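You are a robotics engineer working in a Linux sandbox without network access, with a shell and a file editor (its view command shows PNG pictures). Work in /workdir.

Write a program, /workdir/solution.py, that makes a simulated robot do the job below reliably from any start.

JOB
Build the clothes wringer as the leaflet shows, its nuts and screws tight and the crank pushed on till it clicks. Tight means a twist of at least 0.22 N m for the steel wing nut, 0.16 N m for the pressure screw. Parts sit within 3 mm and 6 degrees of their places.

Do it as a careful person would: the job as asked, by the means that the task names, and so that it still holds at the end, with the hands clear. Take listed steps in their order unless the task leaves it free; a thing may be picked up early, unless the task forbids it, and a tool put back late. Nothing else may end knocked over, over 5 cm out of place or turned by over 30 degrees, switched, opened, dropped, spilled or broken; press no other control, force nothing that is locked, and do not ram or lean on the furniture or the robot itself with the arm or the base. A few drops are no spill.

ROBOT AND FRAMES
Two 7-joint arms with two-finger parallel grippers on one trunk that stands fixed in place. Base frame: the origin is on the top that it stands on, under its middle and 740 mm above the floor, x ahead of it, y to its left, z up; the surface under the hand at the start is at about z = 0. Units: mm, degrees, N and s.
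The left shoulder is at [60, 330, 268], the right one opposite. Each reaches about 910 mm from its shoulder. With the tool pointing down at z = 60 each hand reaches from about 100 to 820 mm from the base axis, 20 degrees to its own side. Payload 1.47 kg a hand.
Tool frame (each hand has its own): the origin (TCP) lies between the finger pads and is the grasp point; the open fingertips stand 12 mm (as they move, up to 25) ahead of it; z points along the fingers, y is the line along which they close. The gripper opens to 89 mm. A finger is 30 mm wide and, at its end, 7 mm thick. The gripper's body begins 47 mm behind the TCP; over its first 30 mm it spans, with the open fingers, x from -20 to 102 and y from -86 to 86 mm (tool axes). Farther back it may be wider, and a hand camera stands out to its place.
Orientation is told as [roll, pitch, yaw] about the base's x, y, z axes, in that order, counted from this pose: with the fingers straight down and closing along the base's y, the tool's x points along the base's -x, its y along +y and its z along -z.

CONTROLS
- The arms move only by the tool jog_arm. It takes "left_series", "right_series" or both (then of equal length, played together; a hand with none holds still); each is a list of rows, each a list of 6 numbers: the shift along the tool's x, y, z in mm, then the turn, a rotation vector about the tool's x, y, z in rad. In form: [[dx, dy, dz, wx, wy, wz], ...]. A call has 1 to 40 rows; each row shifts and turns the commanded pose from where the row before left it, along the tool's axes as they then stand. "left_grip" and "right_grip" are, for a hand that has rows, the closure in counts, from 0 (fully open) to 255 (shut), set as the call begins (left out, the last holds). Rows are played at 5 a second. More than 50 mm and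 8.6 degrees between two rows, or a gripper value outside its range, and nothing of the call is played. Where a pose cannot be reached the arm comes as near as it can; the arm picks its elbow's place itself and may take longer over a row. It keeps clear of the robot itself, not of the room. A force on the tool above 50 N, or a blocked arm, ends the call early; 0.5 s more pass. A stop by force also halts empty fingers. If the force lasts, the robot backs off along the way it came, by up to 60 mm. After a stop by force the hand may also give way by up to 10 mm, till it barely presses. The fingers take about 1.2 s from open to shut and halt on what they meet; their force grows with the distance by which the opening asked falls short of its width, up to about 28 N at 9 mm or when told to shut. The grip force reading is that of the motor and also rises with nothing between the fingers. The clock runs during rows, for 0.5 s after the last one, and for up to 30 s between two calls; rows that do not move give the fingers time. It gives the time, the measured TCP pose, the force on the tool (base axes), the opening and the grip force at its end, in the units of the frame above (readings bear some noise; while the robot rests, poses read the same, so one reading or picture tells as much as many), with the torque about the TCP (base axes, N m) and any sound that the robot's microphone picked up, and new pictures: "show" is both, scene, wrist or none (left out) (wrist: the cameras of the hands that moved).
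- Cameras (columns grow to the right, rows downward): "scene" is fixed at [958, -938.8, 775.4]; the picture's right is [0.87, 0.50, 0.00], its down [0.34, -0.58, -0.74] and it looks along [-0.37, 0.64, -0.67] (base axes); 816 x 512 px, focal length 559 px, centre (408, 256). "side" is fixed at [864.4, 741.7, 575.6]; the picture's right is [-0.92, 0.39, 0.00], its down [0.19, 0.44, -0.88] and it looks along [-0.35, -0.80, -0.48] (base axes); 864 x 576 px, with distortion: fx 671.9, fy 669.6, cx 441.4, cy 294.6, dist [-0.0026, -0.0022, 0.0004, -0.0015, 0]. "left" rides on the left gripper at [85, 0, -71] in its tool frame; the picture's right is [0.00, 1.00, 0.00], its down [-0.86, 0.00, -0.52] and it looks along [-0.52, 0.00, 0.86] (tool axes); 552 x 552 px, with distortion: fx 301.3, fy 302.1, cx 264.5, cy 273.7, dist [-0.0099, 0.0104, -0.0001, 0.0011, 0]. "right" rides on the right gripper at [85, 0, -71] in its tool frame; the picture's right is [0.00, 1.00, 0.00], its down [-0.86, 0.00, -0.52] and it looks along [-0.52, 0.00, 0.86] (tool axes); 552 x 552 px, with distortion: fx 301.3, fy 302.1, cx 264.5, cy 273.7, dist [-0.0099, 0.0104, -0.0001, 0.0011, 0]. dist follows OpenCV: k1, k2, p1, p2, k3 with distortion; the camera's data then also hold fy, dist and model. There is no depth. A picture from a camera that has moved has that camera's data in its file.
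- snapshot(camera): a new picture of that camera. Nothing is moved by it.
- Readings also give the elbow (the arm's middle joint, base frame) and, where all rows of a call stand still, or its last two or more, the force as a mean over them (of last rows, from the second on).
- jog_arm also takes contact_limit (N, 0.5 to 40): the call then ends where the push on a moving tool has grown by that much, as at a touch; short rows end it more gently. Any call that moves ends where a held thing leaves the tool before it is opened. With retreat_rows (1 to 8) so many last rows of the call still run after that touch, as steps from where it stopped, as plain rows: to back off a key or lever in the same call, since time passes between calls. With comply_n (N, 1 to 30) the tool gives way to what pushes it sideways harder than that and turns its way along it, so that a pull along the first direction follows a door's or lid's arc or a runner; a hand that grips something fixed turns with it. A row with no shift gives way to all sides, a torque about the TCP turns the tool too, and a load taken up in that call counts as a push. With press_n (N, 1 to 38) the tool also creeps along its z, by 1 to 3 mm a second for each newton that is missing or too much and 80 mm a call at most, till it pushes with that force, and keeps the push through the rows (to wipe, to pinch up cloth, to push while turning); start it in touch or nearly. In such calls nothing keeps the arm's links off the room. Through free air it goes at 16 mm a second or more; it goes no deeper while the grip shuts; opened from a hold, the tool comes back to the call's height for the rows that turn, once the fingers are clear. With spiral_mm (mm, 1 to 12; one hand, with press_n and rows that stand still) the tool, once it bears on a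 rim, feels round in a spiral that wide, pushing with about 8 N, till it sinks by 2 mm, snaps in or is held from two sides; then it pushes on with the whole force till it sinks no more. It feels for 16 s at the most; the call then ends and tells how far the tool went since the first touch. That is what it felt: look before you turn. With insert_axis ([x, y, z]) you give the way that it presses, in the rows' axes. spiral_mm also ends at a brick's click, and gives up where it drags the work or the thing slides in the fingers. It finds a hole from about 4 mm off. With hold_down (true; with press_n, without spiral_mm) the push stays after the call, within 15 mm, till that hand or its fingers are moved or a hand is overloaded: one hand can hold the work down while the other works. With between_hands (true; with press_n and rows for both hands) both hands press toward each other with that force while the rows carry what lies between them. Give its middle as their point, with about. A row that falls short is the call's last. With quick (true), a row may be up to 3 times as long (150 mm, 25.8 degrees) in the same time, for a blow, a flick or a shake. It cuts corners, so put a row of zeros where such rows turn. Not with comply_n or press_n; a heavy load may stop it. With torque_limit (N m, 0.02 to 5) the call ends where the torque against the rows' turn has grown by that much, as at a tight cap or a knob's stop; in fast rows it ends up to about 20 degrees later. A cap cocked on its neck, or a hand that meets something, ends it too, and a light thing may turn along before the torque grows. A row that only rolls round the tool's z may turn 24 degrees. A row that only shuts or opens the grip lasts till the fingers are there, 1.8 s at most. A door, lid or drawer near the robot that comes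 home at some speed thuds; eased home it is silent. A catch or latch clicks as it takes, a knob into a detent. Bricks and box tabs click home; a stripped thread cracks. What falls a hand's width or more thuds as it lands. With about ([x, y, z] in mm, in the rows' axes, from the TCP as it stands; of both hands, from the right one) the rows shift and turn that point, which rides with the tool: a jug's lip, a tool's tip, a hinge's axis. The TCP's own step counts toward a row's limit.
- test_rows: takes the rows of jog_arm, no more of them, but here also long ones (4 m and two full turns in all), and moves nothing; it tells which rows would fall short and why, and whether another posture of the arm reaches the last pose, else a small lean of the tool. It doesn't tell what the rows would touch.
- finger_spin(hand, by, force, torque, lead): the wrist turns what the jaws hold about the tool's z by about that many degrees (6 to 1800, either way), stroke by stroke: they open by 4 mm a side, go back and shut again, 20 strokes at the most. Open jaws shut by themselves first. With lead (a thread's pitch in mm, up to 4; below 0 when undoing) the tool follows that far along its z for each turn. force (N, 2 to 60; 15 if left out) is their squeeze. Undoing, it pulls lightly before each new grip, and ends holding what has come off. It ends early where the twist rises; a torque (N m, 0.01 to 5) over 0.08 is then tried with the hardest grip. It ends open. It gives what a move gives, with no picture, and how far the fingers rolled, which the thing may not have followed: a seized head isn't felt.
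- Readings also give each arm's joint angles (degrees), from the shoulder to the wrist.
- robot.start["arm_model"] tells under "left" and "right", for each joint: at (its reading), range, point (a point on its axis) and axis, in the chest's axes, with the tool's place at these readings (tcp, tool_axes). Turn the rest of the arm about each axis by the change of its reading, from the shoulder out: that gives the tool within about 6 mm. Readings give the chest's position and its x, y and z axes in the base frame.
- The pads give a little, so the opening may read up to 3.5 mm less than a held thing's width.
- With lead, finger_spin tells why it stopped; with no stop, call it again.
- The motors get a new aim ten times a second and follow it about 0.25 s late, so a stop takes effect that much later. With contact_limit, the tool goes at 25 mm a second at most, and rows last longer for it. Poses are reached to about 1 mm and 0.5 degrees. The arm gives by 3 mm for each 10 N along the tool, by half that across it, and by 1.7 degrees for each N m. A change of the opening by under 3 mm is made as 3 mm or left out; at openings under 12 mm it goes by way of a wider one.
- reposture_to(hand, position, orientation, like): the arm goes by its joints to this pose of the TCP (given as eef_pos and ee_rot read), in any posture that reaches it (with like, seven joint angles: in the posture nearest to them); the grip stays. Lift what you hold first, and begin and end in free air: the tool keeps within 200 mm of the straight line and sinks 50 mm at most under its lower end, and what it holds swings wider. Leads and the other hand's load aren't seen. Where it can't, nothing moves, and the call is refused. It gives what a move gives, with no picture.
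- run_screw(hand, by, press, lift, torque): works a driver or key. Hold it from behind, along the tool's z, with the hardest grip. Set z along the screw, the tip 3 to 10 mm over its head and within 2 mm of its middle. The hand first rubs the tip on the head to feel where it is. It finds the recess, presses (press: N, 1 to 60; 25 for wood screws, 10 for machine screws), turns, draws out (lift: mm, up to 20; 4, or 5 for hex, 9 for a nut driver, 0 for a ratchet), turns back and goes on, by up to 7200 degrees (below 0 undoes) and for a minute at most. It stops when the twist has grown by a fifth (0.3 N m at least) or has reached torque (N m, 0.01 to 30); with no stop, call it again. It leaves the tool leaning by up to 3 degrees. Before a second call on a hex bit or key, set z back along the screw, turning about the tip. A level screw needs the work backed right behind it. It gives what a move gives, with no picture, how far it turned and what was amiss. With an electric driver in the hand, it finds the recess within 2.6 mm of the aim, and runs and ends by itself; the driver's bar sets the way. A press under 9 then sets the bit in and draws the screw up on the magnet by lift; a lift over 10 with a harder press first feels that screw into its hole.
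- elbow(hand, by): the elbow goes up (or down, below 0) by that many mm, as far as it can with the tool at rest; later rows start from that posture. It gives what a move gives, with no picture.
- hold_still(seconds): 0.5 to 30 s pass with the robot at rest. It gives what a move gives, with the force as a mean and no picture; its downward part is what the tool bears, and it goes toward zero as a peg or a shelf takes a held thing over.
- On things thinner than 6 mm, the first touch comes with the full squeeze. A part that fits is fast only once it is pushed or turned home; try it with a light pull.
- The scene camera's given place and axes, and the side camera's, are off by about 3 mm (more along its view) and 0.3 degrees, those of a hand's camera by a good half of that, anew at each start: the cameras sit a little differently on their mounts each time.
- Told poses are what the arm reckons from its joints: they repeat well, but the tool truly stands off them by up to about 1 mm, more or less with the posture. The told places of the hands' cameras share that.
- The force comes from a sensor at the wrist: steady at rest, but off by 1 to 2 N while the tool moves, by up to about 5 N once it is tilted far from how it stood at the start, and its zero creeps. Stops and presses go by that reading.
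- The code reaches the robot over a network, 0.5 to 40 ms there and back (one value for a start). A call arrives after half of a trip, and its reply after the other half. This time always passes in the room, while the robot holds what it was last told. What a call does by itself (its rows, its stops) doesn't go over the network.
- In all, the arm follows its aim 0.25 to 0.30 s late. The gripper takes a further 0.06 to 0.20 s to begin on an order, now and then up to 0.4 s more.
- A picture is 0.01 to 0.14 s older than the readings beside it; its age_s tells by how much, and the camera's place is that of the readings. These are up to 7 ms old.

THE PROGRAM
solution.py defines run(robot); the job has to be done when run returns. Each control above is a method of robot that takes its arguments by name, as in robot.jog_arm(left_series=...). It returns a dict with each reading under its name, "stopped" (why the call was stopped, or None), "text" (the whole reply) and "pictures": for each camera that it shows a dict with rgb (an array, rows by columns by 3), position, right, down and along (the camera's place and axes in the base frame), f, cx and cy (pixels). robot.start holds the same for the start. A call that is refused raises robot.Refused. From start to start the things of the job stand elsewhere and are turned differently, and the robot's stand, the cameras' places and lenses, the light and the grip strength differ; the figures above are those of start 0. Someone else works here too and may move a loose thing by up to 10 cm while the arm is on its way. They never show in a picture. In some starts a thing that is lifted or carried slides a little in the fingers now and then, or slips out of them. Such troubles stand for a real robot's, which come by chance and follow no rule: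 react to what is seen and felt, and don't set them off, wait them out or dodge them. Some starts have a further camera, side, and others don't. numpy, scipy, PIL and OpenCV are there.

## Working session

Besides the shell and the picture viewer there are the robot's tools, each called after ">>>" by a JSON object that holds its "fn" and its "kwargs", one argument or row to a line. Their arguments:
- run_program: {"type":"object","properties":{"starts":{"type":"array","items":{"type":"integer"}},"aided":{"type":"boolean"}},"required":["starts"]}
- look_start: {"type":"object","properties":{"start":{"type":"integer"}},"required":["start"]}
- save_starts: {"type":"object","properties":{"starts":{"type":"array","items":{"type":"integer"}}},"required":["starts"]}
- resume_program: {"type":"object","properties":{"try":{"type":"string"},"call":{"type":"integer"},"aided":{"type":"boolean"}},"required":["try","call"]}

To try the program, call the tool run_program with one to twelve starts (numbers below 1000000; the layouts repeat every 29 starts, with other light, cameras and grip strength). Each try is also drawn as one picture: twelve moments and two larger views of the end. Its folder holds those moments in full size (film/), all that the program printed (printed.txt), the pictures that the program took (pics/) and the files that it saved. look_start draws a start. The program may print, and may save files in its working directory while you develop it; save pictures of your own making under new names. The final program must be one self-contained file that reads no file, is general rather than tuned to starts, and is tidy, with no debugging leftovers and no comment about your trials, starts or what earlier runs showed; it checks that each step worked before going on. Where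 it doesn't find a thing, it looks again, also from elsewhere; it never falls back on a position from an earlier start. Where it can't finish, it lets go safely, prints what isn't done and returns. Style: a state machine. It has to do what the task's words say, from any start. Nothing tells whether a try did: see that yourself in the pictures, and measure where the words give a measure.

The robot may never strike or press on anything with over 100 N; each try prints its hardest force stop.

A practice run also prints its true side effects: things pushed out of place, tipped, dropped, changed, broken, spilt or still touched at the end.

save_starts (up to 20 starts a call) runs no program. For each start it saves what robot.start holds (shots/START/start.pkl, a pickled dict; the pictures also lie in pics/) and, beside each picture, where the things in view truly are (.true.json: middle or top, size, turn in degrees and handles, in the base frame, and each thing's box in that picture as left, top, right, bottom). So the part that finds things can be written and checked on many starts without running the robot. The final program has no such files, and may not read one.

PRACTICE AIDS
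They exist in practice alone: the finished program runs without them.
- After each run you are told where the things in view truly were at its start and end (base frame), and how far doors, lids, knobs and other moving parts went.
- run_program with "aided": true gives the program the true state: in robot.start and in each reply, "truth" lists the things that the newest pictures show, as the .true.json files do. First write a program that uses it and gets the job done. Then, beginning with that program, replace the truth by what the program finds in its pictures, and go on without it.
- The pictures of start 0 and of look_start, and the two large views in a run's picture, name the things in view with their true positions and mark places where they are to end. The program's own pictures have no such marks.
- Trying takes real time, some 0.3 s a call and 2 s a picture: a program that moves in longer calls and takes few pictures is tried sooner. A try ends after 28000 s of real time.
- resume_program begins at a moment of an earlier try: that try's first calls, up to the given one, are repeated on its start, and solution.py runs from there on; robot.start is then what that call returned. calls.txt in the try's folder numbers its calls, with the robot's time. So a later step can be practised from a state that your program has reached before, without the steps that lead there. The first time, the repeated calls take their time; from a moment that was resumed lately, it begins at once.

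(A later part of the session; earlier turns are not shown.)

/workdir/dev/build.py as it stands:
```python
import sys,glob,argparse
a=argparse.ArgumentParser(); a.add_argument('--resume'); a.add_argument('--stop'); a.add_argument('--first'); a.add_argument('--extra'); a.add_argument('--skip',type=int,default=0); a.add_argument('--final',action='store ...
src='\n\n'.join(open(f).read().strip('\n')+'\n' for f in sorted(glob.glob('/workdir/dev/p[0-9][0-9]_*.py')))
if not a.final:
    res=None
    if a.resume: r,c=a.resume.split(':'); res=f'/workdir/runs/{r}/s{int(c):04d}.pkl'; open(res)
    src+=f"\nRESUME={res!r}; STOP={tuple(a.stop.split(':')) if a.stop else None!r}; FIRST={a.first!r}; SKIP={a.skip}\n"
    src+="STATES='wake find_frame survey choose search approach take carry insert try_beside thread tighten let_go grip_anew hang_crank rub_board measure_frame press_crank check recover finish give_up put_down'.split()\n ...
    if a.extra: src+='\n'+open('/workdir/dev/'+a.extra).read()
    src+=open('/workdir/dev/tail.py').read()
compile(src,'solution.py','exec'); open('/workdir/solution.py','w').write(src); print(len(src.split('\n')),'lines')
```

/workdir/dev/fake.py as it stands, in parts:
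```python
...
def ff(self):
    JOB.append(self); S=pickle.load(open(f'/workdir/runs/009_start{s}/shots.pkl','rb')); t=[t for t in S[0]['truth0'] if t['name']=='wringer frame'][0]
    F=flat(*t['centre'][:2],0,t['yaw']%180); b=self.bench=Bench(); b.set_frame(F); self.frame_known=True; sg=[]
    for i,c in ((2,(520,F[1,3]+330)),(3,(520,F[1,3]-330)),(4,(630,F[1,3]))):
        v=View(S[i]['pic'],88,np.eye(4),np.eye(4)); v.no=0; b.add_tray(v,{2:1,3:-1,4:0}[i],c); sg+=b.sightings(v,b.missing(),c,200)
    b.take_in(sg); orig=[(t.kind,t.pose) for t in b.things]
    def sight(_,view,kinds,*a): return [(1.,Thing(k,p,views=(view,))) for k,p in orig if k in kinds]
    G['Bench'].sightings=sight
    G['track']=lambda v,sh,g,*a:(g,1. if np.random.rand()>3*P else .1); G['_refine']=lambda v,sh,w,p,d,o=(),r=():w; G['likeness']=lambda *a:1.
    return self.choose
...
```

```bash
cd /workdir/dev; cat p60_plan.py
```

```text
# ---------------------------------------------------------------- how parts are taken and where they go

@dataclass(eq=False)
class Grip:
    """The tool's pose in a part's axes, the part's width there, and how reluctantly the grip is chosen."""
    pose: np.ndarray
    width: float
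    cost: float


def grips(closing, width, places, pitches=(0,), rolls=(0,)):
    """Grips closing along the part's x or y, for each (offset, fingertip height, cost), pitch and roll."""
    aside, found = np.cross(Z, closing), []
    for (offset, height, cost), pitch, roll, sign in itertools.product(places, pitches, rolls, SIDES):
        for side, way in itertools.product(SIDES if offset else (1,), SIDES if pitch else (1,)):
            fingers = rot(closing, way * pitch) @ -Z
            axes = np.array([np.cross(sign * closing, fingers), sign * closing, fingers]).T
            tip = aside * side * offset + Z * (height + 15.5 * np.sin(np.radians(pitch)))
            tool = pose(rotation=rot(aside, roll)) @ pose(tip - fingers * fingertip(width), axes)
            hidden = offset and inverse(tool)[0, 3] < 0
            found.append(Grip(tool, width, cost + pitch / 12 + 0.6 * hidden))
    return found


def crank_grips():
    """The crank is held by its arm, aslant, so that it can be turned from lying to hanging.

    Held from straight above, it can only be laid elsewhere.
    """
    aslant = [((0, along, 0), grip) for along, pitch in ((32, 14), (32, 22), (32, 30), (34, 38), (36, 45))
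              for grip in grips(X, 10, [(0, -7, along / 30 - pitch / 12)], (pitch,)) if grip.pose[1, 2] > 0]
    straight = [((0, 40, 0), grip) for grip in grips(X, 10, [(0, -6, 2)], rolls=(9, -9))]
    straight += [((36, 70.3, 0), grip) for grip in grips(Y, 22, [(0, -6, 3)])]
    return [Grip(pose(middle) @ grip.pose, grip.width, grip.cost) for middle, grip in aslant + straight]


@dataclass
class Kind:
    """A sort of thing: how many there are, how it lies and looks, and how it can be held."""
    count: int
    rests: tuple
    period: float
    usual: float
    doubt: np.ndarray
    grips: list

    @property
    def lyings(self):
        return [pose((0, 0, rest)) for rest in self.rests]


ROLLER_GRIPS = (grips(Y, 40, [(22, -9, 0), (30, -9, 0.5), (0, -9, 0)], (0, 14))
                + grips(Y, 40, [(0, -5, 2), (25, -5, 2), (50, -7, 4)]))
BOARD_GRIPS = (grips(Y, 45.6, [(20, -7.5, 0), (0, -7.5, 0.3), (40, -7.5, 1)], rolls=(13.5, -13.5))
               + grips(Y, 44, [(0, -4.5, 1), (25, -4.5, 1.5), (0, -2.5, 2), (50, -3.5, 2.5), (80, -3.5, 4)]))
SADDLE_GRIPS = (grips(X, 33, [(15, -8, 0), (0, -8, 0.5)], (0, 12))
                + [grip for yaw in (0, 45, 90, 135) for grip in grips(rot(Z, yaw) @ X, 8, [(0, 3, 2), (10, 3, 3)])])
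BEARING_GRIPS = (grips(X, 33, [(15, 1, 0), (0, 1, 1)], (0, 12)) + grips(X, 33, [(15, 4.5, 2), (24, 1, 3)])
                 + grips(Y, 38, [(0, 1, 2), (15, 1, 3), (0, 4.5, 3)]))
SPRING_GRIPS = [grip for yaw in range(0, 180, 30)
                for grip in grips(rot(Z, yaw) @ X, 17.5, [(0, 17.5, 0.5 * bool(yaw % 90)), (9, 17.5, 3)])]
NUT_GRIPS = (grips(Y, 3.5, [(0, 11, 0), (0, 13.8, 2), (18, 13.8, 3)]) + grips(X, 36, [(0, 13.8, 3), (10, 13.8, 4)])
             + grips(Y, 3.5, [(14, 11, 4)], (25,)))
KINDS = {
    'frame': Kind(1, (0,), 180, 0.46, spread(12, 5, 0.7, 0.2, 0.2, 1.5), []),
    'beam': Kind(1, (22, 10), 180, 1.0, spread(5, 3, 2, 2, 0.7, 1),
                 grips(Y, 54, [(20, -5, 0), (0, -5, 0.3)], (0, 10)) + grips(Y, 54, [(0, -2, 2), (45, -5, 3)])),
    'board': Kind(2, (20, 8), 180, 0.88, spread(6, 4, 3, 7, 2, 1.5), BOARD_GRIPS),
    'bar': Kind(1, (20, 8), 180, 0.77, spread(5, 3, 2, 2, 0.7, 1),
                grips(Y, 32, [(20, -6, 0), (0, -6, 0.3), (0, -3, 1.5), (45, -4, 3)], (0, 10))),
    'crank roller': Kind(1, (24,), 360, 0.63, spread(6, 3, 1.5, 0.01, 0.7, 1), ROLLER_GRIPS),
    'plain roller': Kind(1, (24,), 180, 0.78, spread(6, 3, 1.5, 0.01, 0.7, 1), ROLLER_GRIPS),
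    'pan': Kind(1, (14,), 180, 0.55, spread(6, 3, 1.5, 1, 0.7, 1),
                grips(Y, 50, [(22, -1, 0), (22, 3, 1)], (0, 10)) + grips(Y, 50, [(0, 3, 2), (50, 3, 3), (80, 3, 5)])),
    'crank': Kind(1, (14.7,), 360, 0.6, spread(3, 3, 1, 1, 1, 2), crank_grips()),
    'saddle': Kind(2, (18,), 180, 0.41, spread(2.5, 2.5, 1, 1.5, 1.5, 5), SADDLE_GRIPS),
    'bearing': Kind(2, (14,), 180, 0.42, spread(2.5, 2.5, 1, 1.5, 1.5, 5), BEARING_GRIPS),
    'screw': Kind(2, (4,), 180, 0.42, spread(3, 3, 1, 1, 1, 6), grips(Y, 7.4, [(0, 36, 0)])),
    'nut': Kind(2, (4,), 180, 0.43, spread(2, 2, 1, 1, 1, 7), NUT_GRIPS),
    'spring': Kind(2, (4,), 1, 0.63, spread(2, 2, 1, 1, 1, 0.01), SPRING_GRIPS),
}


@dataclass
class Step:
    """A leaflet step for one part or, if it is not lasting, a step that only lays the part down.

    goals: the poses, in the frame's axes, at which the hand may leave the part.
    rims: how far out from there, along the way in, the part passes edges on which it can catch.
    play: by how much it may be off along x and y and still pass them.
    lands: how near to its goal it has to come before it bears on something.
    fall: from how high it may be let slide home where the hand can't follow it.
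    twist, pitch: the torque that makes it tight, and how far it sinks with a turn.
    """
    name: str
    kind: str
    goals: list
    rims: tuple
    play: tuple
    lands: float = 2.5
    fall: float = 0.0
    twist: float = 0.0
    pitch: float = 0.0
    lasting: bool = True

    @property
    def long(self):
        return bool(np.ptp(SHAPES[self.kind].corners) > 150)

    @property
    def aslant(self):
        return self.lasting and self.kind in ('board', 'crank')

    def axes(self, goal):
        """Turns the part's axes so that z points back along the way in; a tipped board comes in half as slanted."""
        if self.aslant and self.kind == 'crank':
            return pose(rotation=rot(Y, 90))
        return pose(rotation=rot(unit(np.cross(Z, goal[2, :3])), tilt_of(goal) / (2 if self.aslant else 1)))

    def before(self, goal, height):
        """A goal drawn back along the way in."""
        return goal @ pose(self.axes(goal)[:3, 2] * height)

    def standoff(self, tool):
        """From where the hand comes to a pose at the frame, and to where it leaves."""
        return tool @ pose((0, 0, -55)) if self.aslant else shifted(tool, Z * 25)


def turned(x, y, z, by):
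    return [flat(x, y, z, yaw) for yaw in range(0, 360, by)]


def tipped_board(side):
    """A board goes onto its pins tipped outward over the brackets' ends, to make room for the hand."""
    return [pose((0, side * 52.2, 72 + 15.8 * np.tan(np.radians(tip))), rot(X, -side * tip)) @ goal
            for tip in (20, 21, 22) for goal in turned(0, 0, 6, 180)]


def crank_at(x, swing=0):
    return pose((x, 0, 110), rot(X, swing - 90))


def laying_down(step, place):
    return Step(step.name, step.kind, [place], (22,), (2, 2), lands=6, lasting=False)


ENDS = (('right', -1), ('left', 1))
BEAM_SEAT = pose((0, 0, 192))
CRANK_ON, CRANK_HOME = 167.0, 162.0
STEPS = [
    Step('drip pan', 'pan', turned(0, 0, 22, 180), (172, 4), (2, 2)),
    *[Step(f'{name} bearing', 'bearing', turned(end * POST, 0, 66, 180), (128, 124.5), (0.8, 0.8), fall=80)
      for name, end in ENDS],
    Step('plain roller', 'plain roller', turned(0, 0, 70, 180), (134, 26, 11), (1.5, 1.2), lands=6),
    Step('crank roller', 'crank roller', turned(0, 0, 110, 360), (94, 88, 80, 74), (1.5, 0.8), lands=7),
    *[Step(f'{name} saddle', 'saddle', turned(end * POST, 0, 136.3, 180), (61.7, 57.7), (0.8, 0.6), fall=52)
      for name, end in ENDS],
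    *[Step(f'{name} spring', 'spring', turned(end * POST, 0, 138, 30), (46,), (3, 3), fall=35)
      for name, end in ENDS],
    Step('pressure bar', 'bar', turned(0, 0, 168.5, 180), (21.5,), (1, 0.6), lands=4),
    Step('top beam', 'beam', turned(0, 0, 192, 180), (24,), (0.7, 0.7), lands=3),
    *[Step(f'{name} wing nut', 'nut', turned(end * POST, -end * 20, 200, 30), (8,), (1, 1),
           lands=15, twist=0.22, pitch=1.0) for name, end in ENDS],
    *[Step(f'{name} pressure screw', 'screw', turned(end * 58, 0, 175, 30), (25, 8), (1, 1),
           lands=17, twist=0.16, pitch=1.25) for name, end in ENDS],
    *[Step(f'{name} feed board', 'board', tipped_board(side), (8,), (1, 1), lands=4.6)
      for name, side in (('near', 1), ('far', -1))],
    Step('crank', 'crank', [crank_at(CRANK_ON, swing) for swing in range(0, 33, 8)], (14.6, 11), (0.9, 0.9), lands=4),
]


@dataclass(eq=False)
class Thing:
    """Something that has been seen, in these views. Once it is built in, `seat` is its pose in the frame's axes."""
    kind: str
    pose: np.ndarray
    seat: np.ndarray = None
    views: tuple = ()

    @property
    def shape(self):
        return SHAPES[self.kind]


@dataclass
class Plan:
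    """Which arm takes a part by which grip, opened how wide, to which goal, and how far above it lets go."""
    arm: object
    grip: Grip
    opening: float
    goal: np.ndarray
    release: float


def clearance(shape, where, others):
    """The least gap between a shape and the others, negative where they overlap; at most 8 mm."""
    least = 8.0
    for other, there in others:
        for a, b, into in ((shape, other, inverse(there) @ where), (other, shape, inverse(where) @ there)):
            points = apply(into, a.skin)
            points = points[np.all((points > b.low - least) & (points < b.high + least), 1)]
            if len(points):
                least = min(least, float(b.depth(points).min()))
    return least


class Bench:
    """What is known of the table: the frame, the parts and the room around them.

    doubted: sightings that came to nothing.
    failed: poses of the tool at which a grip did not work out.
    """

    def __init__(self):
        self.frame, self.things, self.trays, self.doubted, self.failed = np.eye(4), [], {}, [], []

    def set_frame(self, frame):
        self.frame = frame
        for thing in self.things:
            if thing.seat is not None:
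                thing.pose = frame @ thing.seat

    def loose(self, kind=None):
        return [thing for thing in self.things if thing.seat is None and kind in (None, thing.kind)]

    def missing(self):
        kinds = [thing.kind for thing in self.things] + ['frame']
        return [kind for kind, sort in KINDS.items() if kinds.count(kind) < sort.count]

    def built(self, but=None):
        return [(thing.shape, thing.pose) for thing in self.things if thing.seat is not None and thing is not but]

    def wringer(self, but=None):
        return [(FRAME, self.frame)] + self.built(but)

    def solids(self, but=None):
        return [(FRAME, self.frame)] + [(thing.shape, thing.pose) for thing in self.things if thing is not but]

    def tray_solids(self):
        return [(LARGE_TRAY if side else SMALL_TRAY, where) for side, where in self.trays.items()]

    def ill_luck(self, tool):
        """A cost for gripping where, and as, it has failed before."""
        return sum(1 + (angle < 20) for distance, angle in (gap(tool, other) for other in self.failed) if distance < 15)

    def hidden(self, thing, eye):
        """The share of a thing's edges that the wringer hides from an eye."""
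        points = apply(thing.pose, thing.shape.seen(apply(inverse(thing.pose), eye))[0])
        return float(np.mean(np.any([shape.blocks(apply(inverse(where), eye), apply(inverse(where), points), 0.3)
                                     for shape, where in self.wringer(thing)], 0)))

    def add_tray(self, view, side, centre):
        """Fits a tray to the blue in a picture: a large one on either side, the small one ahead."""
        axis, shape = np.arange(-230.0, 231), LARGE_TRAY if side else SMALL_TRAY
        ground = np.dstack([*np.meshgrid(centre[0] + axis, centre[1] + axis), np.full((461, 461), 14.0)])
        blue, brush = (sample(view.paint('blue'), view.project(ground)) > 0.5).astype(np.uint8), np.ones((3, 3))
        blue = cv2.morphologyEx(cv2.morphologyEx(blue, cv2.MORPH_CLOSE, brush), cv2.MORPH_OPEN, brush)
        for outline in cv2.findContours(blue, cv2.RETR_EXTERNAL, cv2.CHAIN_APPROX_SIMPLE)[0]:
            middle, size, yaw = cv2.minAreaRect(outline)
            if np.allclose(sorted(size), sorted(2 * shape.high[:2]), atol=20):
                self.trays[side] = flat(*(np.add(centre, middle) - 230), 0, wrap(yaw, 90) + 180 * (side < 0))

    def leaflet(self, points):
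        """The height of the room that is left to the leaflet on its stand, beside and behind the frame."""
        foot = min(self.frame[0, 3] - 110, 340)
        beside = (points[:, 1] > self.frame[1, 3] - 30) & (points[:, 0] > 90)
        return np.where(beside, np.clip((foot - points[:, 0]) * 1.8, 0, 275), 0)

    def ceiling(self, points):
        """The height above which points can be moved about freely."""
        x, y, _ = np.abs(apply(inverse(self.frame), points)).T
        peak = max(where[2, 3] + shape.high[2] + (45 if shape is SHAPES['beam'] else 20)
                   for shape, where in self.wringer())
        top = np.where((x < 160) & (y < 55), peak, np.where((x < 250) & (y < 100), 135, 75))
        return np.maximum(top, self.leaflet(points + (-20, 20, 0)) + 15)

    def room_for(self, tool, opening, but, margin):
        """Whether the hand at this pose keeps clear of the table, the room and all parts but one."""
        hand = hand_shape(int(round(opening)))
        skin = apply(tool, hand.skin)
        if np.any(skin[:, 2] < self.leaflet(skin) + 1.5) or skin[:, 1].max() > self.frame[1, 3] + 620:
            return False
        return clearance(hand, tool, self.solids(but) + self.tray_solids()) > margin

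    def reachable(self, arm, tool):
        """Whether the arm reaches a pose with its wrist and forearm clear of the wringer and the leaflet."""
        angles = arm.chain.solve(tool)
        if angles is None:
            return False
        balls = arm.chain.links(angles)
        return (np.all(balls[:, 2] > self.leaflet(balls - X * 10))
                and all(shape.depth(apply(inverse(where), balls)).min() > 45 for shape, where in self.wringer()))

    def sightings(self, view, kinds, centre, half_span):
        """The likeliest poses of some kinds of thing in a picture, each with its likeness as a share of the usual."""
        found, others = [], self.wringer()
        for kind in kinds:
            sort, shape = KINDS[kind], SHAPES[kind]
            for lying in sort.lyings:
                for score, guess in sweep(view, shape, lying, centre, half_span, sort.period, 6):
                    if score > 0.1 and not self.leaflet(guess[None, :3, 3]) > 25:
                        where, likely = track(view, shape, guess, sort.doubt, others)
                        shown = np.mean(view.shows(apply(where, shape.skin), others))
                        doubts = sum(other.kind == kind and gap(other.pose, where)[0] < 12 for other in self.doubted)
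                        likely *= min(1.0, 0.3 + shown) * 0.65 ** doubts / sort.usual
                        found.append((likely, Thing(kind, where, views=(view,))))
        return found

    def measure(self, thing, view):
        """Fits a loose part to a new picture and, unless it has moved, to the earlier ones; gives its likeness."""
        sort, others = KINDS[thing.kind], self.solids(thing)
        alone, jointly = (track(view, thing.shape, thing.pose, sort.doubt, others, earlier)
                          for earlier in ((), thing.views))
        moved = alone[1] > jointly[1] + 0.2 * sort.usual
        where, likely = alone if moved else jointly
        if likely > 0.5 * sort.usual:
            thing.pose, thing.views = where, (view,) if moved else (*thing.views[-2:], view)
            self.settle(thing)
        return likely / sort.usual

    def settle(self, thing):
        """A part that is seen about level with the table, or a tray's floor, ribs or rim, is taken to lie on it."""
        shape, doubt = thing.shape, np.minimum(KINDS[thing.kind].doubt, spread(9, 9, 0.1, 0.1, 0.1, 9))

        def miss(level):
            return np.abs(apply(level, shape.corners) - apply(thing.pose, shape.corners))[:, 2].max()

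        *levels, on_rim = (flat(*thing.pose[:2, 3], floor - shape.low[2], yaw_of(thing.pose))
                           for floor in (0, TRAY_FLOOR, TRAY_RIBS, TRAY_RIM))
        levels = [level for level in levels if clearance(shape, shifted(level, Z), self.tray_solids()) > -0.5]
        level = min(levels or [on_rim], key=miss)
        if miss(level) < 3 + np.ptp(shape.corners) / 100 / len(thing.views) ** 2:
            thing.pose = refine(thing.views, shape, level, level, doubt, self.solids(thing), (4, 3, 2.5, 2))

    def review(self, view):
        """Forgets the loose parts that a picture no longer shows where they were."""
        for thing in self.loose():
            shown = np.mean(view.shows(apply(thing.pose, thing.shape.corners), self.wringer()))
            if shown > 0.9 and self.measure(thing, view) < 0.5:
                self.things.remove(thing)

    def take_in(self, sightings):
        """Adds the sightings that are still missing and overlap nothing known: clear ones and plain kinds first."""
        def rank(sighting):
            return sighting[0] < 0.75, list(KINDS).index(sighting[1].kind), -sighting[0]

        for likely, thing in sorted(sightings, key=rank):
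            if thing.kind in self.missing() and likely > 0.6 and not self.occupied(thing):
                self.things.append(thing)
                self.settle(thing)

    def occupied(self, thing):
        def within(a, here, b, there):
            points = apply(inverse(there) @ here, a.skin)
            inside = np.all((points[:, :2] > b.low[:2]) & (points[:, :2] < b.high[:2]), 1)
            return np.mean(inside & (b.depth(points) < 5))
        return any(max(within(thing.shape, thing.pose, *other), within(*other, thing.shape, thing.pose)) > 0.15
                   for other in self.solids(thing))


def strain(arm, tool):
    """How awkward a pose is: far out, across the table, leaning back toward the wall, or near the wrist's stop."""
    wound = arm.chain.winding(tool)
    across = max(0.0, -np.sign(arm.chain.shoulder[1]) * tool[1, 3])
    cramped = max(0.0, 460 - np.hypot(*(apply(tool, (0, 0, -247)) - arm.chain.shoulder)[:2])) * (arm.side == 'left')
    far = max(0.0, arm.chain.stretch(tool) - 0.8)
    return (far * 12) ** 2 + across / 200 + cramped / 60 + (abs(wound - 180) / 160) ** 4


def parting_opening(grip):
    return max(grip.width + 6, 13.0)


def hover(arm, tool):
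    """Where the hand waits over a grip: drawn in toward the shoulder if the arm is nearly stretched."""
    above = shifted(tool @ pose((0, 0, -30)), Z * 70)
    inward = unit((arm.chain.shoulder - above[:3, 3]) * (1, 1, 0))
    return shifted(above, inward * 650 * max(0.0, arm.chain.stretch(above) - 0.95))


def pick_opening(bench, arm, thing, grip):
    """The widest useful opening with which the hand gets at a part by this grip, or None."""
    tool = thing.pose @ grip.pose
    way = [tool, tool @ pose((0, 0, -30)), shifted(tool @ pose((0, 0, -30)), Z * 35), hover(arm, tool)]
    if tool[2, 2] > -0.55 or not all(bench.reachable(arm, at) for at in (way[0], way[-1])):
        return None
    for spare in (14, 10, 6) if bench.room_for(tool, grip.width, thing, 1.2) else ():
        opening = float(np.clip(grip.width + spare, 13, 88))
        if all(bench.room_for(at, opening, thing, 1.2) for at in way):
            return opening
    return None


def release_height(bench, arm, thing, grip, goal, step):
    """The least height above a goal at which the hand can let go of the part, or None."""
    def tool(height):
        return bench.frame @ step.before(goal, height) @ grip.pose

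    def free(at, opening=parting_opening(grip)):
        return bench.room_for(at, opening, thing, 1.2)

    outside = step.standoff(tool(step.rims[0] + 4))
    if outside[2, 2] > -0.55 or not all(bench.reachable(arm, at) for at in (outside, tool(0))):
        return None
    centred = grip.width < 10 and np.allclose(grip.pose[:2, 2:], 0)
    if step.twist and not (centred and 290 < arm.chain.winding(outside) < 335):
        return None
    for lift in np.arange(0, step.fall + 1, 1.0 if step.fall < 40 else 3.0):
        if free(tool(lift)):
            opening = grip.width if step.aslant else parting_opening(grip)
            clear = all(free(tool(height), opening) for height in np.arange(step.rims[0] + 6, lift, -15))
            return float(lift) if clear and free(outside) and free(shifted(outside, Z * 40)) else None
    return None


def make_plan(bench, arms, things, step):
    """The easiest way to take one of the parts straight to its place: the part and the plan, or None."""
    options = []
    for thing, arm, grip in itertools.product(things, arms, KINDS[step.kind].grips):
        cost = grip.cost + strain(arm, thing.pose @ grip.pose) + bench.ill_luck(thing.pose @ grip.pose)
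        options += [(cost + strain(arm, bench.frame @ goal @ grip.pose) + tilt_of(inverse(step.goals[0]) @ goal) / 6,
                     thing, arm, grip, goal) for goal in step.goals]
    best, lowest, openings, releases = None, np.inf, {}, {}
    for cost, thing, arm, grip, goal in sorted(options, key=lambda option: option[0]):
        if cost >= lowest:
            break
        taking, leaving = (thing, arm, grip), (arm, grip.width, *np.round(goal @ grip.pose, 2).flat)
        if taking not in openings:
            openings[taking] = pick_opening(bench, arm, thing, grip)
        if openings[taking] and leaving not in releases:
            releases[leaving] = release_height(bench, arm, thing, grip, goal, step)
        if openings[taking] and releases[leaving] is not None:
            cost += releases[leaving] / 25 + (grip.width + 14 - openings[taking]) / 6
            if cost < lowest:
                best, lowest = (thing, Plan(arm, grip, openings[taking], goal, releases[leaving])), cost
    return best


def resting_places(bench, kind):
    """Where a part can be laid down to be taken anew: on a tray's ribs, between them, or on the table."""
    shape, trays = SHAPES[kind], [(side, tray) for side, tray in sorted(bench.trays.items()) if side]
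    foot, size = pose(-np.r_[(shape.low + shape.high)[:2] / 2, shape.low[2]]), np.ptp(shape.corners)
    if kind == 'board':
        return [tray @ flat(0, y, TRAY_RIBS, yaw) @ foot for side, tray in trays
                for y in ((37, -32) if side > 0 else (100,)) for yaw in (0, 180)]
    if size > 150:
        return [flat(*(bench.frame[:2, 3] - (150, 200)), 0, yaw) @ foot for yaw in (90, 270)]
    return [tray @ flat(x, y, TRAY_FLOOR, yaw) @ foot for _, tray in trays for y in (38, -40)
            for x in ((0, 45, -45) if size < 60 else (0,)) for yaw in range(0, max(KINDS[kind].period, 90), 90)]


def make_detour(bench, arms, things, step):
    """A step that lays one of the parts down where it can be taken to its place, with the part and the plan."""
    for thing in things:
        if not any(pick_opening(bench, arm, thing, grip) for arm in arms for grip in KINDS[thing.kind].grips):
            continue
        for place in sorted(resting_places(bench, thing.kind), key=lambda place: gap(place, thing.pose)[1] // 45):
            if clearance(thing.shape, place, bench.solids(thing)) > 5:
                detour = laying_down(step, inverse(bench.frame) @ place)
                found, now, thing.pose = make_plan(bench, arms, [thing], detour), thing.pose, place
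                helps = found and make_plan(bench, arms, [thing], step)
                thing.pose = now
                if helps:
                    return detour, *found
    return None
```

```bash
cd /workdir/dev; cat p50_arm.py; cat tail.py; cat x2.py; cat x4.py; cat fz.sh lg.sh
```

```text
# ---------------------------------------------------------------- the arms

class Setback(Exception):
    """A step did not work out as it should."""


def upright(position, yaw, pitch=0.0):
    """A tool pose with the fingers down, pitched so that the camera looks more steeply."""
    return pose(position, rot(Z, yaw) @ rot(Y, pitch) @ DOWN)


def lean_and_yaw(tool):
    """Splits a tool's orientation into its lean from straight down (rotation vector) and its yaw."""
    axis = np.cross(-Z, tool[:3, 2])
    lean = unit(axis) * np.arctan2(np.linalg.norm(axis), -tool[2, 2])
    return lean, yaw_of(Rotation.from_rotvec(-lean).as_matrix() @ tool[:3, :3] @ DOWN)


def paced(poses, pace, turn):
    """Takes poses from a finely drawn path at most `pace` mm and `turn` degrees apart, easing in and out."""
    steps = np.array([untwist(inverse(a) @ b) for a, b in zip(poses, poses[1:])])
    effort = np.maximum(np.linalg.norm(steps[:, :3], axis=1) / pace,
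                        np.degrees(np.linalg.norm(steps[:, 3:], axis=1)) / turn)
    marks = np.r_[0, np.cumsum(effort + 1e-9)]
    ramp = max(1.0, pace / 10)
    for count in itertools.count(1):
        speeds = np.minimum(1, np.minimum(np.arange(1, count + 1), np.arange(count, 0, -1)) / ramp)
        if speeds.sum() >= marks[-1] - 1e-6:
            break
    places = np.interp(np.cumsum(speeds) / speeds.sum() * marks[-1], marks, np.arange(len(marks)))
    indices = np.minimum(places.astype(int), len(steps) - 1)
    return [poses[i] @ twist(steps[i] * (place - i)) for i, place in zip(indices, places)]


def nearest(path, tool):
    """The pose on a path that lies nearest to the given one."""
    fine = [a @ twist(untwist(inverse(a) @ b) * share)
            for a, b in zip(path, path[1:]) for share in np.linspace(0, 1, 17)]
    return min(fine, key=lambda near: np.hypot(*gap(near, tool)))


class Chain:
    """An arm's joints, to tell beforehand whether and how it reaches a pose with its elbow up."""

    def __init__(self, model, chest):
        self.at, self.limits = np.array(model['at']), np.array(model['range'])
        self.axes, self.points = unit(model['axis']) @ chest[:3, :3].T, apply(chest, model['point'])
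        self.tool = chest @ pose(model['tcp'], np.array(model['tool_axes']).T)
        self.shoulder = self.points[0]

    def forward(self, angles):
        """The tool's pose, and each joint's axis and point."""
        turns = Rotation.from_rotvec(self.axes * np.radians(angles - self.at)[:, None]).as_matrix()
        moved, axes, points = np.eye(4), [], []
        for turn, axis, point in zip(turns, self.axes, self.points):
            axes.append(moved[:3, :3] @ axis)
            points.append(apply(moved, point))
            moved = moved @ pose(point - turn @ point, turn)
        return moved @ self.tool, np.array(axes), np.array(points)

    def links(self, angles):
        """The centres of balls, 40 mm in radius, that fill the wrist and the forearm."""
        _, axes, points = self.forward(angles)
        return points[5] - np.array([(0, -10), (0, 50), (55, 58), (110, 35), (172, 0)]) @ axes[4:6]

    def bearing(self, tool):
        """The direction of the wrist from the shoulder."""
        wrist = apply(tool, (0, 0, -247)) - self.shoulder
        return float(np.degrees(np.arctan2(wrist[1], wrist[0])))

    def winding(self, tool):
        """How far the wrist is turned from its stop, from 0 to 360."""
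        return (lean_and_yaw(tool)[1] - self.bearing(tool)) % 360

    def wound_yaw(self, tool):
        """The tool's yaw, counted so that going evenly between two values never crosses the wrist's stop."""
        return self.bearing(tool) + self.winding(tool)

    def stretch(self, tool):
        """How much of its length the arm needs."""
        wrist = apply(tool, (0, 0, -247)) - self.shoulder
        return float(np.hypot(np.hypot(*wrist[:2]) + 76 * tool[2, 2], wrist[2]) / 649)

    def solve(self, tool):
        """The joint angles for a pose, or None if it is out of reach or near a joint's stop."""
        if self.stretch(tool) > 0.965 or not 15 < self.winding(tool) < 345:
            return None
        angles = np.array([0.0, 15, 0, 85, 0, 70, 0])
        now, axes, _ = self.forward(angles)
        angles[0] = axes[0, 2] * (self.bearing(tool) - self.bearing(now))
        angles[6] = axes[6, 2] * (self.winding(tool) - self.winding(now))
        free = [0, 1, 3, 4, 5, 6]
        for _ in range(25):
            now, axes, points = self.forward(angles)
            miss = np.r_[(tool - now)[:3, 3] / 300, Rotation.from_matrix(tool[:3, :3] @ now[:3, :3].T).as_rotvec()]
            if np.linalg.norm(miss) < 3e-3:
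                within = np.all((angles > self.limits[:, 0] + 12) & (angles < self.limits[:, 1] - 12))
                return angles if within and angles[5] > 12 and abs(angles[4]) < 100 else None
            rates = np.c_[np.cross(axes, now[:3, 3] - points) / 300, axes][free].T
            step = np.degrees(np.linalg.solve(rates.T @ rates + 1e-4 * np.eye(6), rates.T @ miss))
            angles[free] += step * min(1.0, 25 / np.abs(step).max())
        return None


class Arm:
    """One arm with its gripper and camera.

    aim: the pose that it was last told.
    mount: how its camera is off from its given place.
    shift: what makes its readings agree with those of the other arm.
    load: the shape that it holds, and that shape's pose in the tool's axes.
    """

    def __init__(self, robot, side, readings):
        self.robot, self.side, self.readings = robot, side, readings
        chest = pose(readings['chest position'], np.array(readings['chest axes']).T)
        self.chain = Chain(readings['arm_model'][side], chest)
        self.mount, self.shift, self.load = np.eye(4), np.eye(4), None
        self.aim, self.told_opening = self.pose, self.opening

    def read(self, name):
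        return np.array(self.readings[f'{self.side}_{name}'], float)

    @property
    def pose(self):
        turn = Rotation.from_euler('xyz', self.read('ee_rot'), degrees=True).as_matrix()
        return self.shift @ pose(self.read('eef_pos'), turn @ DOWN)

    @property
    def opening(self):
        return float(self.read('grip_width'))

    @property
    def wrench(self):
        """Force and torque on the tool, in the base's axes."""
        averaged = f'{self.side}_mean force' in self.readings
        return np.r_[self.read('mean force' if averaged else 'ft_force'), self.read('wrist_torque')]

    def holds(self, width):
        return max(width - 4, width / 2) < self.opening < width + 2.5

    def rebase(self, shift):
        self.shift, self.aim = shift @ self.shift, shift @ self.aim

    def call(self, control, **arguments):
        reply = getattr(self.robot, control)(**arguments)
        for key in [key for key in self.readings if key.endswith('mean force')]:
            del self.readings[key]
        self.readings.update(reply)
        return reply

    def play(self, poses, opening=None, rest=0, **options):
        """Goes through the poses and stays for `rest` rows; tells why it was stopped, if it was."""
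        poses = list(poses) + [poses[-1] if len(poses) else self.aim] * rest
        if opening is not None:
            options[f'{self.side}_grip'], self.told_opening = closure(opening), opening
        for first in range(0, len(poses), 40):
            path = [self.aim] + poses[first:first + 40]
            rows = [np.round(untwist(inverse(a) @ b), 6).tolist() for a, b in zip(path, path[1:])]
            stopped = self.call('jog_arm', **{f'{self.side}_series': rows}, **options)['stopped']
            if stopped and "on the row's line" not in stopped:
                self.aim = self.pose
            else:
                self.aim = nearest(path, self.pose) if stopped else path[-1]
            if stopped:
                return stopped
        return None

    def way_to(self, goal, pace=30.0, turn=7.0, start=None):
        start = self.aim if start is None else start
        way = untwist(inverse(start) @ goal)
        return paced([start @ twist(way * share) for share in np.linspace(0, 1, 9)], pace, turn)

    def line(self, goal, pace=30.0, turn=7.0, **options):
        return self.play(self.way_to(goal, pace, turn), **options)

    def move(self, goal, pace=30.0, **options):
        """Goes straight through free air."""
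        stopped = self.line(goal, pace, **options)
        if stopped:
            raise Setback(f'the {self.side} arm was stopped: {stopped}')

    def grip(self, opening):
        """Opens or shuts the fingers on the spot and waits for them."""
        self.play([], opening, rest=2)

    def travel(self, goal, ceiling, opening=None):
        """Goes to a pose over everything in the way; ceiling(points) is the height that the points must keep."""
        start, body = self.aim, hand_shape(int(min(89, max(self.told_opening, self.opening, opening or 0)))).skin[::3]
        if self.load:
            body = np.vstack([body, apply(self.load[1], self.load[0].skin)])
        ends = [np.r_[end[:3, 3], lean_and_yaw(end)[0], self.chain.wound_yaw(end)] for end in (start, goal)]
        ways = np.linspace(*ends, 40)
        path = [pose(way[:3], Rotation.from_rotvec(way[3:6]).as_matrix() @ rot(Z, way[6]) @ DOWN) for way in ways]
        needs = np.array([way[2] + np.max(ceiling(spots) - spots[:, 2])
                          for way, spots in zip(ways, (apply(tool, body) for tool in path))])
        stride = max(np.linalg.norm(ways[1, :2] - ways[0, :2]), 2 * abs(ways[1, 6] - ways[0, 6]), 0.5)
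        apart = np.maximum(np.abs(np.arange(40)[:, None] - np.arange(40)) - 1, 0) * stride
        heights = np.maximum(ways[:, 2], np.max(needs - 1.5 * apart, 1))
        path = [start] + [shifted(tool, Z * (height - tool[2, 3])) for tool, height in zip(path, heights)] + [goal]
        stopped = self.play(paced(path, 36.0 if self.load else 48.0, 8.2), opening, rest=1)
        if not stopped and np.any(np.greater(gap(self.pose, goal), (2.5, 0.7))):
            self.play([], rest=2)
            self.aim = self.pose
            stopped = self.line(goal, rest=2)
        if stopped or np.any(np.greater(gap(self.pose, goal), (5, 2))):
            self.aim = self.pose
            raise Setback(f'the {self.side} arm did not arrive: {stopped or "it fell short"}')
        self.raise_elbow()

    def raise_elbow(self):
        """Keeps the elbow from drifting aside, where it would meet the wall or the leaflet."""
        angles = self.chain.solve(self.aim)
        sag = 0 if angles is None else self.chain.forward(angles)[2][3, 2] - self.read('elbow')[2]
        if sag > 15:
            self.call('elbow', hand=self.side, by=float(sag))

    def unwind(self, goal):
        """Goes by its joints to a pose in free air, with the elbow up and the wrist unwound."""
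        told = inverse(self.shift) @ goal
        orientation = Rotation.from_matrix(told[:3, :3] @ DOWN).as_euler('xyz', degrees=True)
        stopped = self.call('reposture_to', hand=self.side, position=told[:3, 3].tolist(),
                            orientation=orientation.tolist(), like=self.chain.solve(goal).tolist())['stopped']
        self.aim = self.pose if stopped else goal

    def look(self):
        picture = self.robot.snapshot(camera=self.side)['pictures'][self.side]
        return View(picture, self.opening, self.mount, self.shift)


# ======== dev hooks
import pickle, os, glob, time, traceback
np.set_printoptions(precision=2, suppress=True, linewidth=170)
DEV = dict(calls=0, shots=[], n=0, last=None)
class _Robot:
    def __init__(s, r): s._r = r; s.start = r.start; s.Refused = r.Refused
    def __getattr__(s, k):
        f = getattr(s._r, k)
        def g(**a):
            DEV['calls'] += 1
            rep = f(**a)
            if k != 'snapshot':
                extra = [l for l in rep['text'].split('\n') if not l.startswith(('t:', 'left_', 'right_', 'chest', 'left joints', 'right joints')) and l.strip()]
                if any('leant' in e for e in extra): print('   joints', rep['left_joint angles'], rep['right_joint angles'])
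                if k == 'elbow': print('   elbow', a, '->', rep[a['hand'] + '_elbow'])
                if extra or (rep['stopped'] and 'asked' not in rep['stopped']): print('   #%d' % DEV['calls'], k, (rep['stopped'] or '').replace("the force on the tool changed by as much as was asked; the commanded pose now lies on the row's line, as far along as the tool got", 'CONTACT'), [e[:200] for e in extra if rep['stopped'] is None or rep['stopped'] not in e])
                DEV['t'] = rep['t']; DEV['rep'] = rep
                if rep['t'] > globals().get('T_MAX', 1e9): raise SystemError('dev time cap')
            if rep.get('truth'): DEV['truth'] = rep['truth']; DEV['truth_no'] = DEV['calls']
            return rep
        return g
_look = Arm.look
def _lk(s):
    pic = s.robot.snapshot(camera=s.side)['pictures'][s.side]
    v = View(pic, s.opening, s.mount, s.shift); v.no = DEV['calls']; v.side = s.side; v.file = os.path.abspath('v%04d.pkl' % v.no)
    pickle.dump(dict(pic=pic, opening=s.opening, mount=s.mount, shift=s.shift, side=s.side, state=DEV.get('state'), truth=DEV.get('truth') if DEV.get('truth_no') == v.no else None), open('v%04d.pkl' % v.no, 'wb'))
    return v
Arm.look = _lk
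def _name(shape): return next((k for k, v in SHAPES.items() if v is shape), '?')
_refine = refine
def refine(views, shape, where, prior, doubt, others=(), *a, **k):
    out = _refine(views, shape, where, prior, doubt, others, *a, **k)
    if not DEV.get('quiet'):
        v = views[-1]
        DEV.setdefault('fits', []).append(dict(no=v.no, kind=_name(shape), where=out, prior=prior, doubt=doubt, others=[(_name(a), b) for a, b in others], state=DEV.get('state')))
        print('    fit v%d %s d' % (v.no, _name(shape)), untwist(inverse(prior) @ out) * [1, 1, 1, 57.3, 57.3, 57.3], 'like %.2f' % (likeness(v, shape, out, others) or -1))
    return out
def _quiet(f):
    def g(*a, **k):
        q = DEV.get('quiet'); DEV['quiet'] = True
        try: return f(*a, **k)
        finally: DEV['quiet'] = q
    return g
_ti = Bench.take_in
def _take_in(s, sightings):
    before = list(s.things); _ti(s, sightings)
    print('    took in', [(t.kind, round(l, 2), t.pose[:3, 3].round().tolist()) for l, t in sightings if t in s.things and t not in before], 'missing', s.missing())
Bench.take_in = _take_in
_insp = Job.inspect
def _inspect(s, seat):
    w, l = _insp(s, seat); print('    INSPECT', s.step.name, 'like %.2f' % l, untwist(inverse(seat) @ w) * [1, 1, 1, 57.3, 57.3, 57.3]); return w, l
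Job.inspect = _inspect
_vs = Vice.shift
def _vshift(s, shifts):
    _vs(s, shifts); print('    vice', np.round(shifts, 1).tolist(), s.forces.round(1).tolist(), [apply(a.pose, (-15.5, 0, fingertip(a.opening))).round(1).tolist() for a in s.arms])
Vice.shift = _vshift
Bench.sightings = _quiet(Bench.sightings); Bench.review = _quiet(Bench.review)
_travel = Arm.travel
def _tr(s, goal, *a, **k):
    _travel(s, goal, *a, **k); DEV.setdefault('elbow', []).append((DEV['calls'], s.side, s.read('elbow'))); DEV.setdefault('lag', []).append((DEV['calls'], s.side, untwist(inverse(goal) @ s.pose) * [1, 1, 1, 57.3, 57.3, 57.3], bool(s.load)))
Arm.travel = _tr
_play = Way.play
def _wp(s, poses, opening=None, rest=2, **limit):
    out = _play(s, poses, opening, rest, **limit)
    print('     %s t%.0f h %.1f/%.1f' % ('STOP' if out else '    ', DEV.get('t', 0), s.height, s.told), 'off', s.offset.round(1), 'want', s.wanted.round(1), 'F', s.force.round(1), 'T', s.torque, ('spin %.0f w %.1f' % (s.spin, s.arm.opening)) if s.spin else '')
    return out
Way.play = _wp
_NM = {'drip pan': 'pan', 'brass bearing': 'bearing', 'saddle block': 'saddle', 'coil spring': 'spring', 'pressure bar': 'bar', 'top beam': 'beam', 'steel wing nut': 'nut', 'pressure screw': 'screw', 'feed board': 'board', 'wringer frame': 'frame'}
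def _truth(job):
    if DEV.get('truth') and job.thing:
        c = [t for t in DEV['truth'] if _NM.get(t['name'], t['name']) == job.thing.kind]
        if c:
            t = min(c, key=lambda t: np.linalg.norm(np.array(t['centre']) - job.thing.pose[:3, 3]))
            f = [t for t in DEV['truth'] if t['name'] == 'wringer frame']
            print('    TRUTH', job.thing.kind, 'in frame', apply(inverse(job.bench.frame), t['centre']).round(1), 'yaw', t.get('yaw'), 'tilt', t.get('tilt'), 'minus mine', (t['centre'] - job.thing.pose[:3, 3]).round(1), 'frame err', f and (f[0]['centre'] - job.bench.frame[:3, 3])[:2].round(1), round(yaw_of(job.bench.frame), 1))
def _dump(job):
    def enc(v):
        if isinstance(v, (Plan, Way)): return (type(v).__name__, v.arm.side, {k: x for k, x in vars(v).items() if k != 'arm'})
        return v
    d = dict(job={k: enc(v) for k, v in vars(job).items() if k not in ('robot', 'arms', 'left', 'right', 'todo')}, todo=[s.name for s in job.todo],
             arms={a.side: dict(aim=a.aim, mount=a.mount, shift=a.shift, load=a.load and (_name(a.load[0]), a.load[1]), told_opening=a.told_opening) for a in job.arms},
             readings={k: v for k, v in job.left.readings.items() if k not in ('pictures', 'truth')}, calls=DEV['calls'])
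    return d
class _U(pickle.Unpickler):
    def find_class(s, m, n): return globals()[n] if n in ('Bench', 'Thing', 'Grip', 'Plan', 'Step') else super().find_class(m, n)
def _plain(o):
    if isinstance(o, View): return {'__view': getattr(o, 'file', None)}
    if type(o).__name__ in ('Bench', 'Thing', 'Grip', 'Step', 'Hunt'):
        if id(o) not in _plain.m: _plain.m[id(o)] = {'__cls': type(o).__name__}; _plain.m[id(o)].update({k: _plain(v) for k, v in vars(o).items()})
        return _plain.m[id(o)]
    if isinstance(o, dict): return {k: _plain(v) for k, v in o.items()}
    if isinstance(o, (list, tuple)): return type(o)(_plain(v) for v in o)
    return o
def _view(f):
    d = pickle.load(open(f, 'rb')); v = View(d['pic'], d['opening'], d['mount'], d['shift']); v.file = f; v.no = int(f[-8:-4]); return v
def _unplain(o):
    if isinstance(o, dict) and '__view' in o: return _view(os.path.join(os.path.dirname(RESUME), os.path.basename(o['__view'])) if not os.path.exists(o['__view']) else o['__view'])
    if isinstance(o, dict) and '__cls' in o:
        if id(o) not in _unplain.m:
            x = object.__new__(globals()[o['__cls']]); _unplain.m[id(o)] = x
            vars(x).update({k: _unplain(v) for k, v in o.items() if k != '__cls'})
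        return _unplain.m[id(o)]
    if isinstance(o, dict): return {k: _unplain(v) for k, v in o.items()}
    if isinstance(o, (list, tuple)): return type(o)(_unplain(v) for v in o)
    return o
def _wrap(name):
    f = getattr(Job, name)
    def g(s):
        DEV['state'] = (name, s.todo[0].name if s.todo else None)
        _plain.m = {}
        pickle.dump(dict(_plain(_dump(s)), state=name), open('s%04d.pkl' % DEV['calls'], 'wb'))
        pickle.dump(DEV.get('fits', []), open('fits.pkl', 'wb'))
        print('[%d t=%.0f r=%.0f] %s: %s' % (DEV['calls'], DEV.get('t', 0), time.time() - DEV['t0'], name, DEV['state'][1]),
              (s.plan.arm.side, s.plan.grip.pose[:3, 3], round(s.plan.grip.cost, 1), s.plan.opening, s.plan.release, s.step.lasting, round(tilt_of(s.plan.goal))) if name == 'approach' else (s.arm.opening, s.arm.wrench) if name == 'carry' else '')
        if STOP and (name, DEV['state'][1]) == STOP: return None
        out = f(s)
        if name in ('check', 'approach'): _truth(s)
        return out
    g.__name__ = name
    setattr(Job, name, g)
for _n in STATES: _wrap(_n) if hasattr(Job, _n) else None
def run(robot):
    import contextlib
    with open('log.txt', 'w', buffering=1) as log, contextlib.redirect_stdout(log): _run(robot)
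    print(open('log.txt').read().strip().split('\n')[-1])
def _run(robot):
    DEV['t0'] = time.time()
    r = _Robot(robot); first = None
    if RESUME:
        _unplain.m = {}; raw = pickle.load(open(RESUME, 'rb')); d = _unplain(raw)
        r.start = {**d['readings'], **robot.start}; DEV['calls'] = d['calls']
    job = Job(r)
    if RESUME:
        for k, v in d['job'].items():
            if isinstance(v, tuple) and v and isinstance(v[0], str) and v[0] in ('Plan', 'Way'):
                o = object.__new__(globals()[v[0]]); vars(o).update(v[2], arm=getattr(job, v[1])); v = o
            setattr(job, k, v)
        job.todo = [s for s in STEPS if s.name in d['todo']]
        if job.step and job.step.lasting and job.todo and job.step.name == job.todo[0].name: job.step = job.todo[0]
        if job.way: job.way.step = job.step
        for a in job.arms:
            vars(a).update(d['arms'][a.side]); a.load = a.load and (SHAPES[a.load[0]], a.load[1])
        Job.wake = lambda s: getattr(s, FIRST or d['state'])
    try:
        if 'EXTRA' in globals(): EXTRA(job)
        job.run()
    except Exception:
        traceback.print_exc(file=__import__('sys').stdout)
    pickle.dump(DEV.get('fits', []), open('fits.pkl', 'wb'))
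    pickle.dump(DEV.get('lag', []), open('lag.pkl', 'wb')); pickle.dump(DEV.get('elbow', []), open('elbow.pkl', 'wb'))
    print('END', DEV.get('state'), 'calls', DEV['calls'], 't', DEV.get('t'), 'real', round(time.time() - DEV['t0']))
import os
START = int(os.getcwd().split('start')[-1].split('_')[0]) if 'start' in os.getcwd() else 0
CR = 'bearing roller board crank'
SUB = {26: CR, 6: 'bearing roller crank', 4: CR, 8: 'bearing roller saddle spring', 10: 'beam nut', 15: 'beam screw', 2: 'beam nut',
       22: 'board', 14: 'board', 5: 'board', 23: 'board', 0: 'board', 9: 'board', 3: 'board', 1: 'board'}
T_MAX = 700
def EXTRA(job):
    job.todo = [s for s in STEPS if s.kind.split()[-1] in SUB.get(START, 'board').split()]
_choose = Job.choose
def _ch(s):
    if s.todo and s.todo[0].kind == 'board' and not any(t.kind == 'bar' and t.seat is not None for t in s.bench.things):
        have = [t.kind for t in s.bench.things if t.seat is not None]
        s.bench.things += [Thing(t.kind, s.bench.frame @ t.goals[0], t.goals[0]) for t in STEPS if t.kind in ('crank roller', 'bar', 'beam') and t.kind not in have]
    return _choose(s)
Job.choose = _ch
T_MAX = 2000
for seed in $*; do for s in 1 5; do (o=$(timeout 280 python fake.py $s 0.0${seed:0:1} $seed 2>&1 | tail -1; grep -A32 Traceback /tmp/fake_start$s/log.txt | tail -6; grep -c Setback /tmp/fake_start$s/log.txt; grep -o "\] [a-z_]*:" /tmp/fake_start$s/log.txt | sort | uniq -c | tr -d '\n]' | tr -s ' '); echo "$o" ) & done; wait; done
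#!/bin/bash
# lg.sh RUN FROM TO [all]
awk -v a=$2 -v b=$3 '/^\[[0-9]+ t=/{n=substr($1,2)+0} n>=a && n<=b' /workdir/runs/$1/log.txt | grep -vE "CONTACT${4:+|^    fit}" | sed -E 's/ r=[0-9]+//; s/  +/ /g; s/want \[[^]]*\]//; s/np.float64//; s/array//g; s/\[ /[/g; s/ \]/]/g' | cut -c1-170
```

```bash
cd /workdir/dev; python build.py; sed -i 's/self.frame_known=True; sg/self.frame_known=self.surveyed=True; sg/' fake.py; time timeout 500 python fake.py 1; grep -A30 Traceback /tmp/fake_start1/log.txt | tail; grep -c Setback /tmp/fake_start1/log.txt; tail -3 /tmp/fake_start1/log.txt
```

```text
2223 lines
END ('finish', None) calls 518 t 923.1000000000573 real 41
0
[517 t=920 r=41] choose: None 
[517 t=920 r=41] finish: None 
END ('finish', None) calls 518 t 923.1000000000573 real 41
real	0m41.713s
user	0m42.002s
sys	0m0.662s
```

```bash
cd /workdir/dev; time ./fz.sh 1 2 3
```

```text
bash: ./fz.sh: Permission denied

real	0m0.001s
user	0m0.000s
sys	0m0.000s
```

```bash
cd /workdir/dev; time bash fz.sh 1 2 3
```

```text
END ('finish', None) calls 522 t 916.400000000057 real 47
6
 22 approach: 20 carry: 19 check: 23 choose: 1 finish: 18 insert: 18 let_go: 1 press_crank: 6 recover: 4 search: 19 take: 4 thread: 4 tighten: 1 wake:
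END ('finish', None) calls 512 t 901.5000000000534 real 48
3
 20 approach: 20 carry: 20 check: 21 choose: 1 finish: 19 insert: 19 let_go: 1 press_crank: 3 recover: 1 search: 19 take: 4 thread: 4 tighten: 1 wake:
END ('finish', None) calls 546 t 982.7000000000686 real 47
6
 19 approach: 21 carry: 19 check: 20 choose: 1 finish: 1 grip_anew: 22 insert: 17 let_go: 1 press_crank: 6 recover: 1 search: 19 take: 8 thread: 5 tighten: 3 try_beside: 1 wake:
END ('finish', None) calls 526 t 930.9000000000589 real 49
4
 19 approach: 20 carry: 20 check: 20 choose: 1 finish: 1 grip_anew: 18 insert: 18 let_go: 1 press_crank: 4 recover: 19 take: 4 thread: 5 tighten: 1 wake:
END ('finish', None) calls 561 t 991.3000000000693 real 48
12
 19 approach: 23 carry: 22 check: 20 choose: 1 finish: 2 grip_anew: 20 insert: 18 let_go: 1 press_crank: 12 recover: 19 take: 5 thread: 4 tighten: 1 try_beside: 1 wake:
END ('finish', None) calls 543 t 946.5000000000623 real 48
16
 20 approach: 20 carry: 21 check: 21 choose: 1 finish: 2 grip_anew: 17 insert: 17 let_go: 1 press_crank: 16 recover: 2 search: 18 take: 4 thread: 6 tighten: 1 wake:
real	2m28.098s
user	4m39.890s
sys	0m3.138s
```

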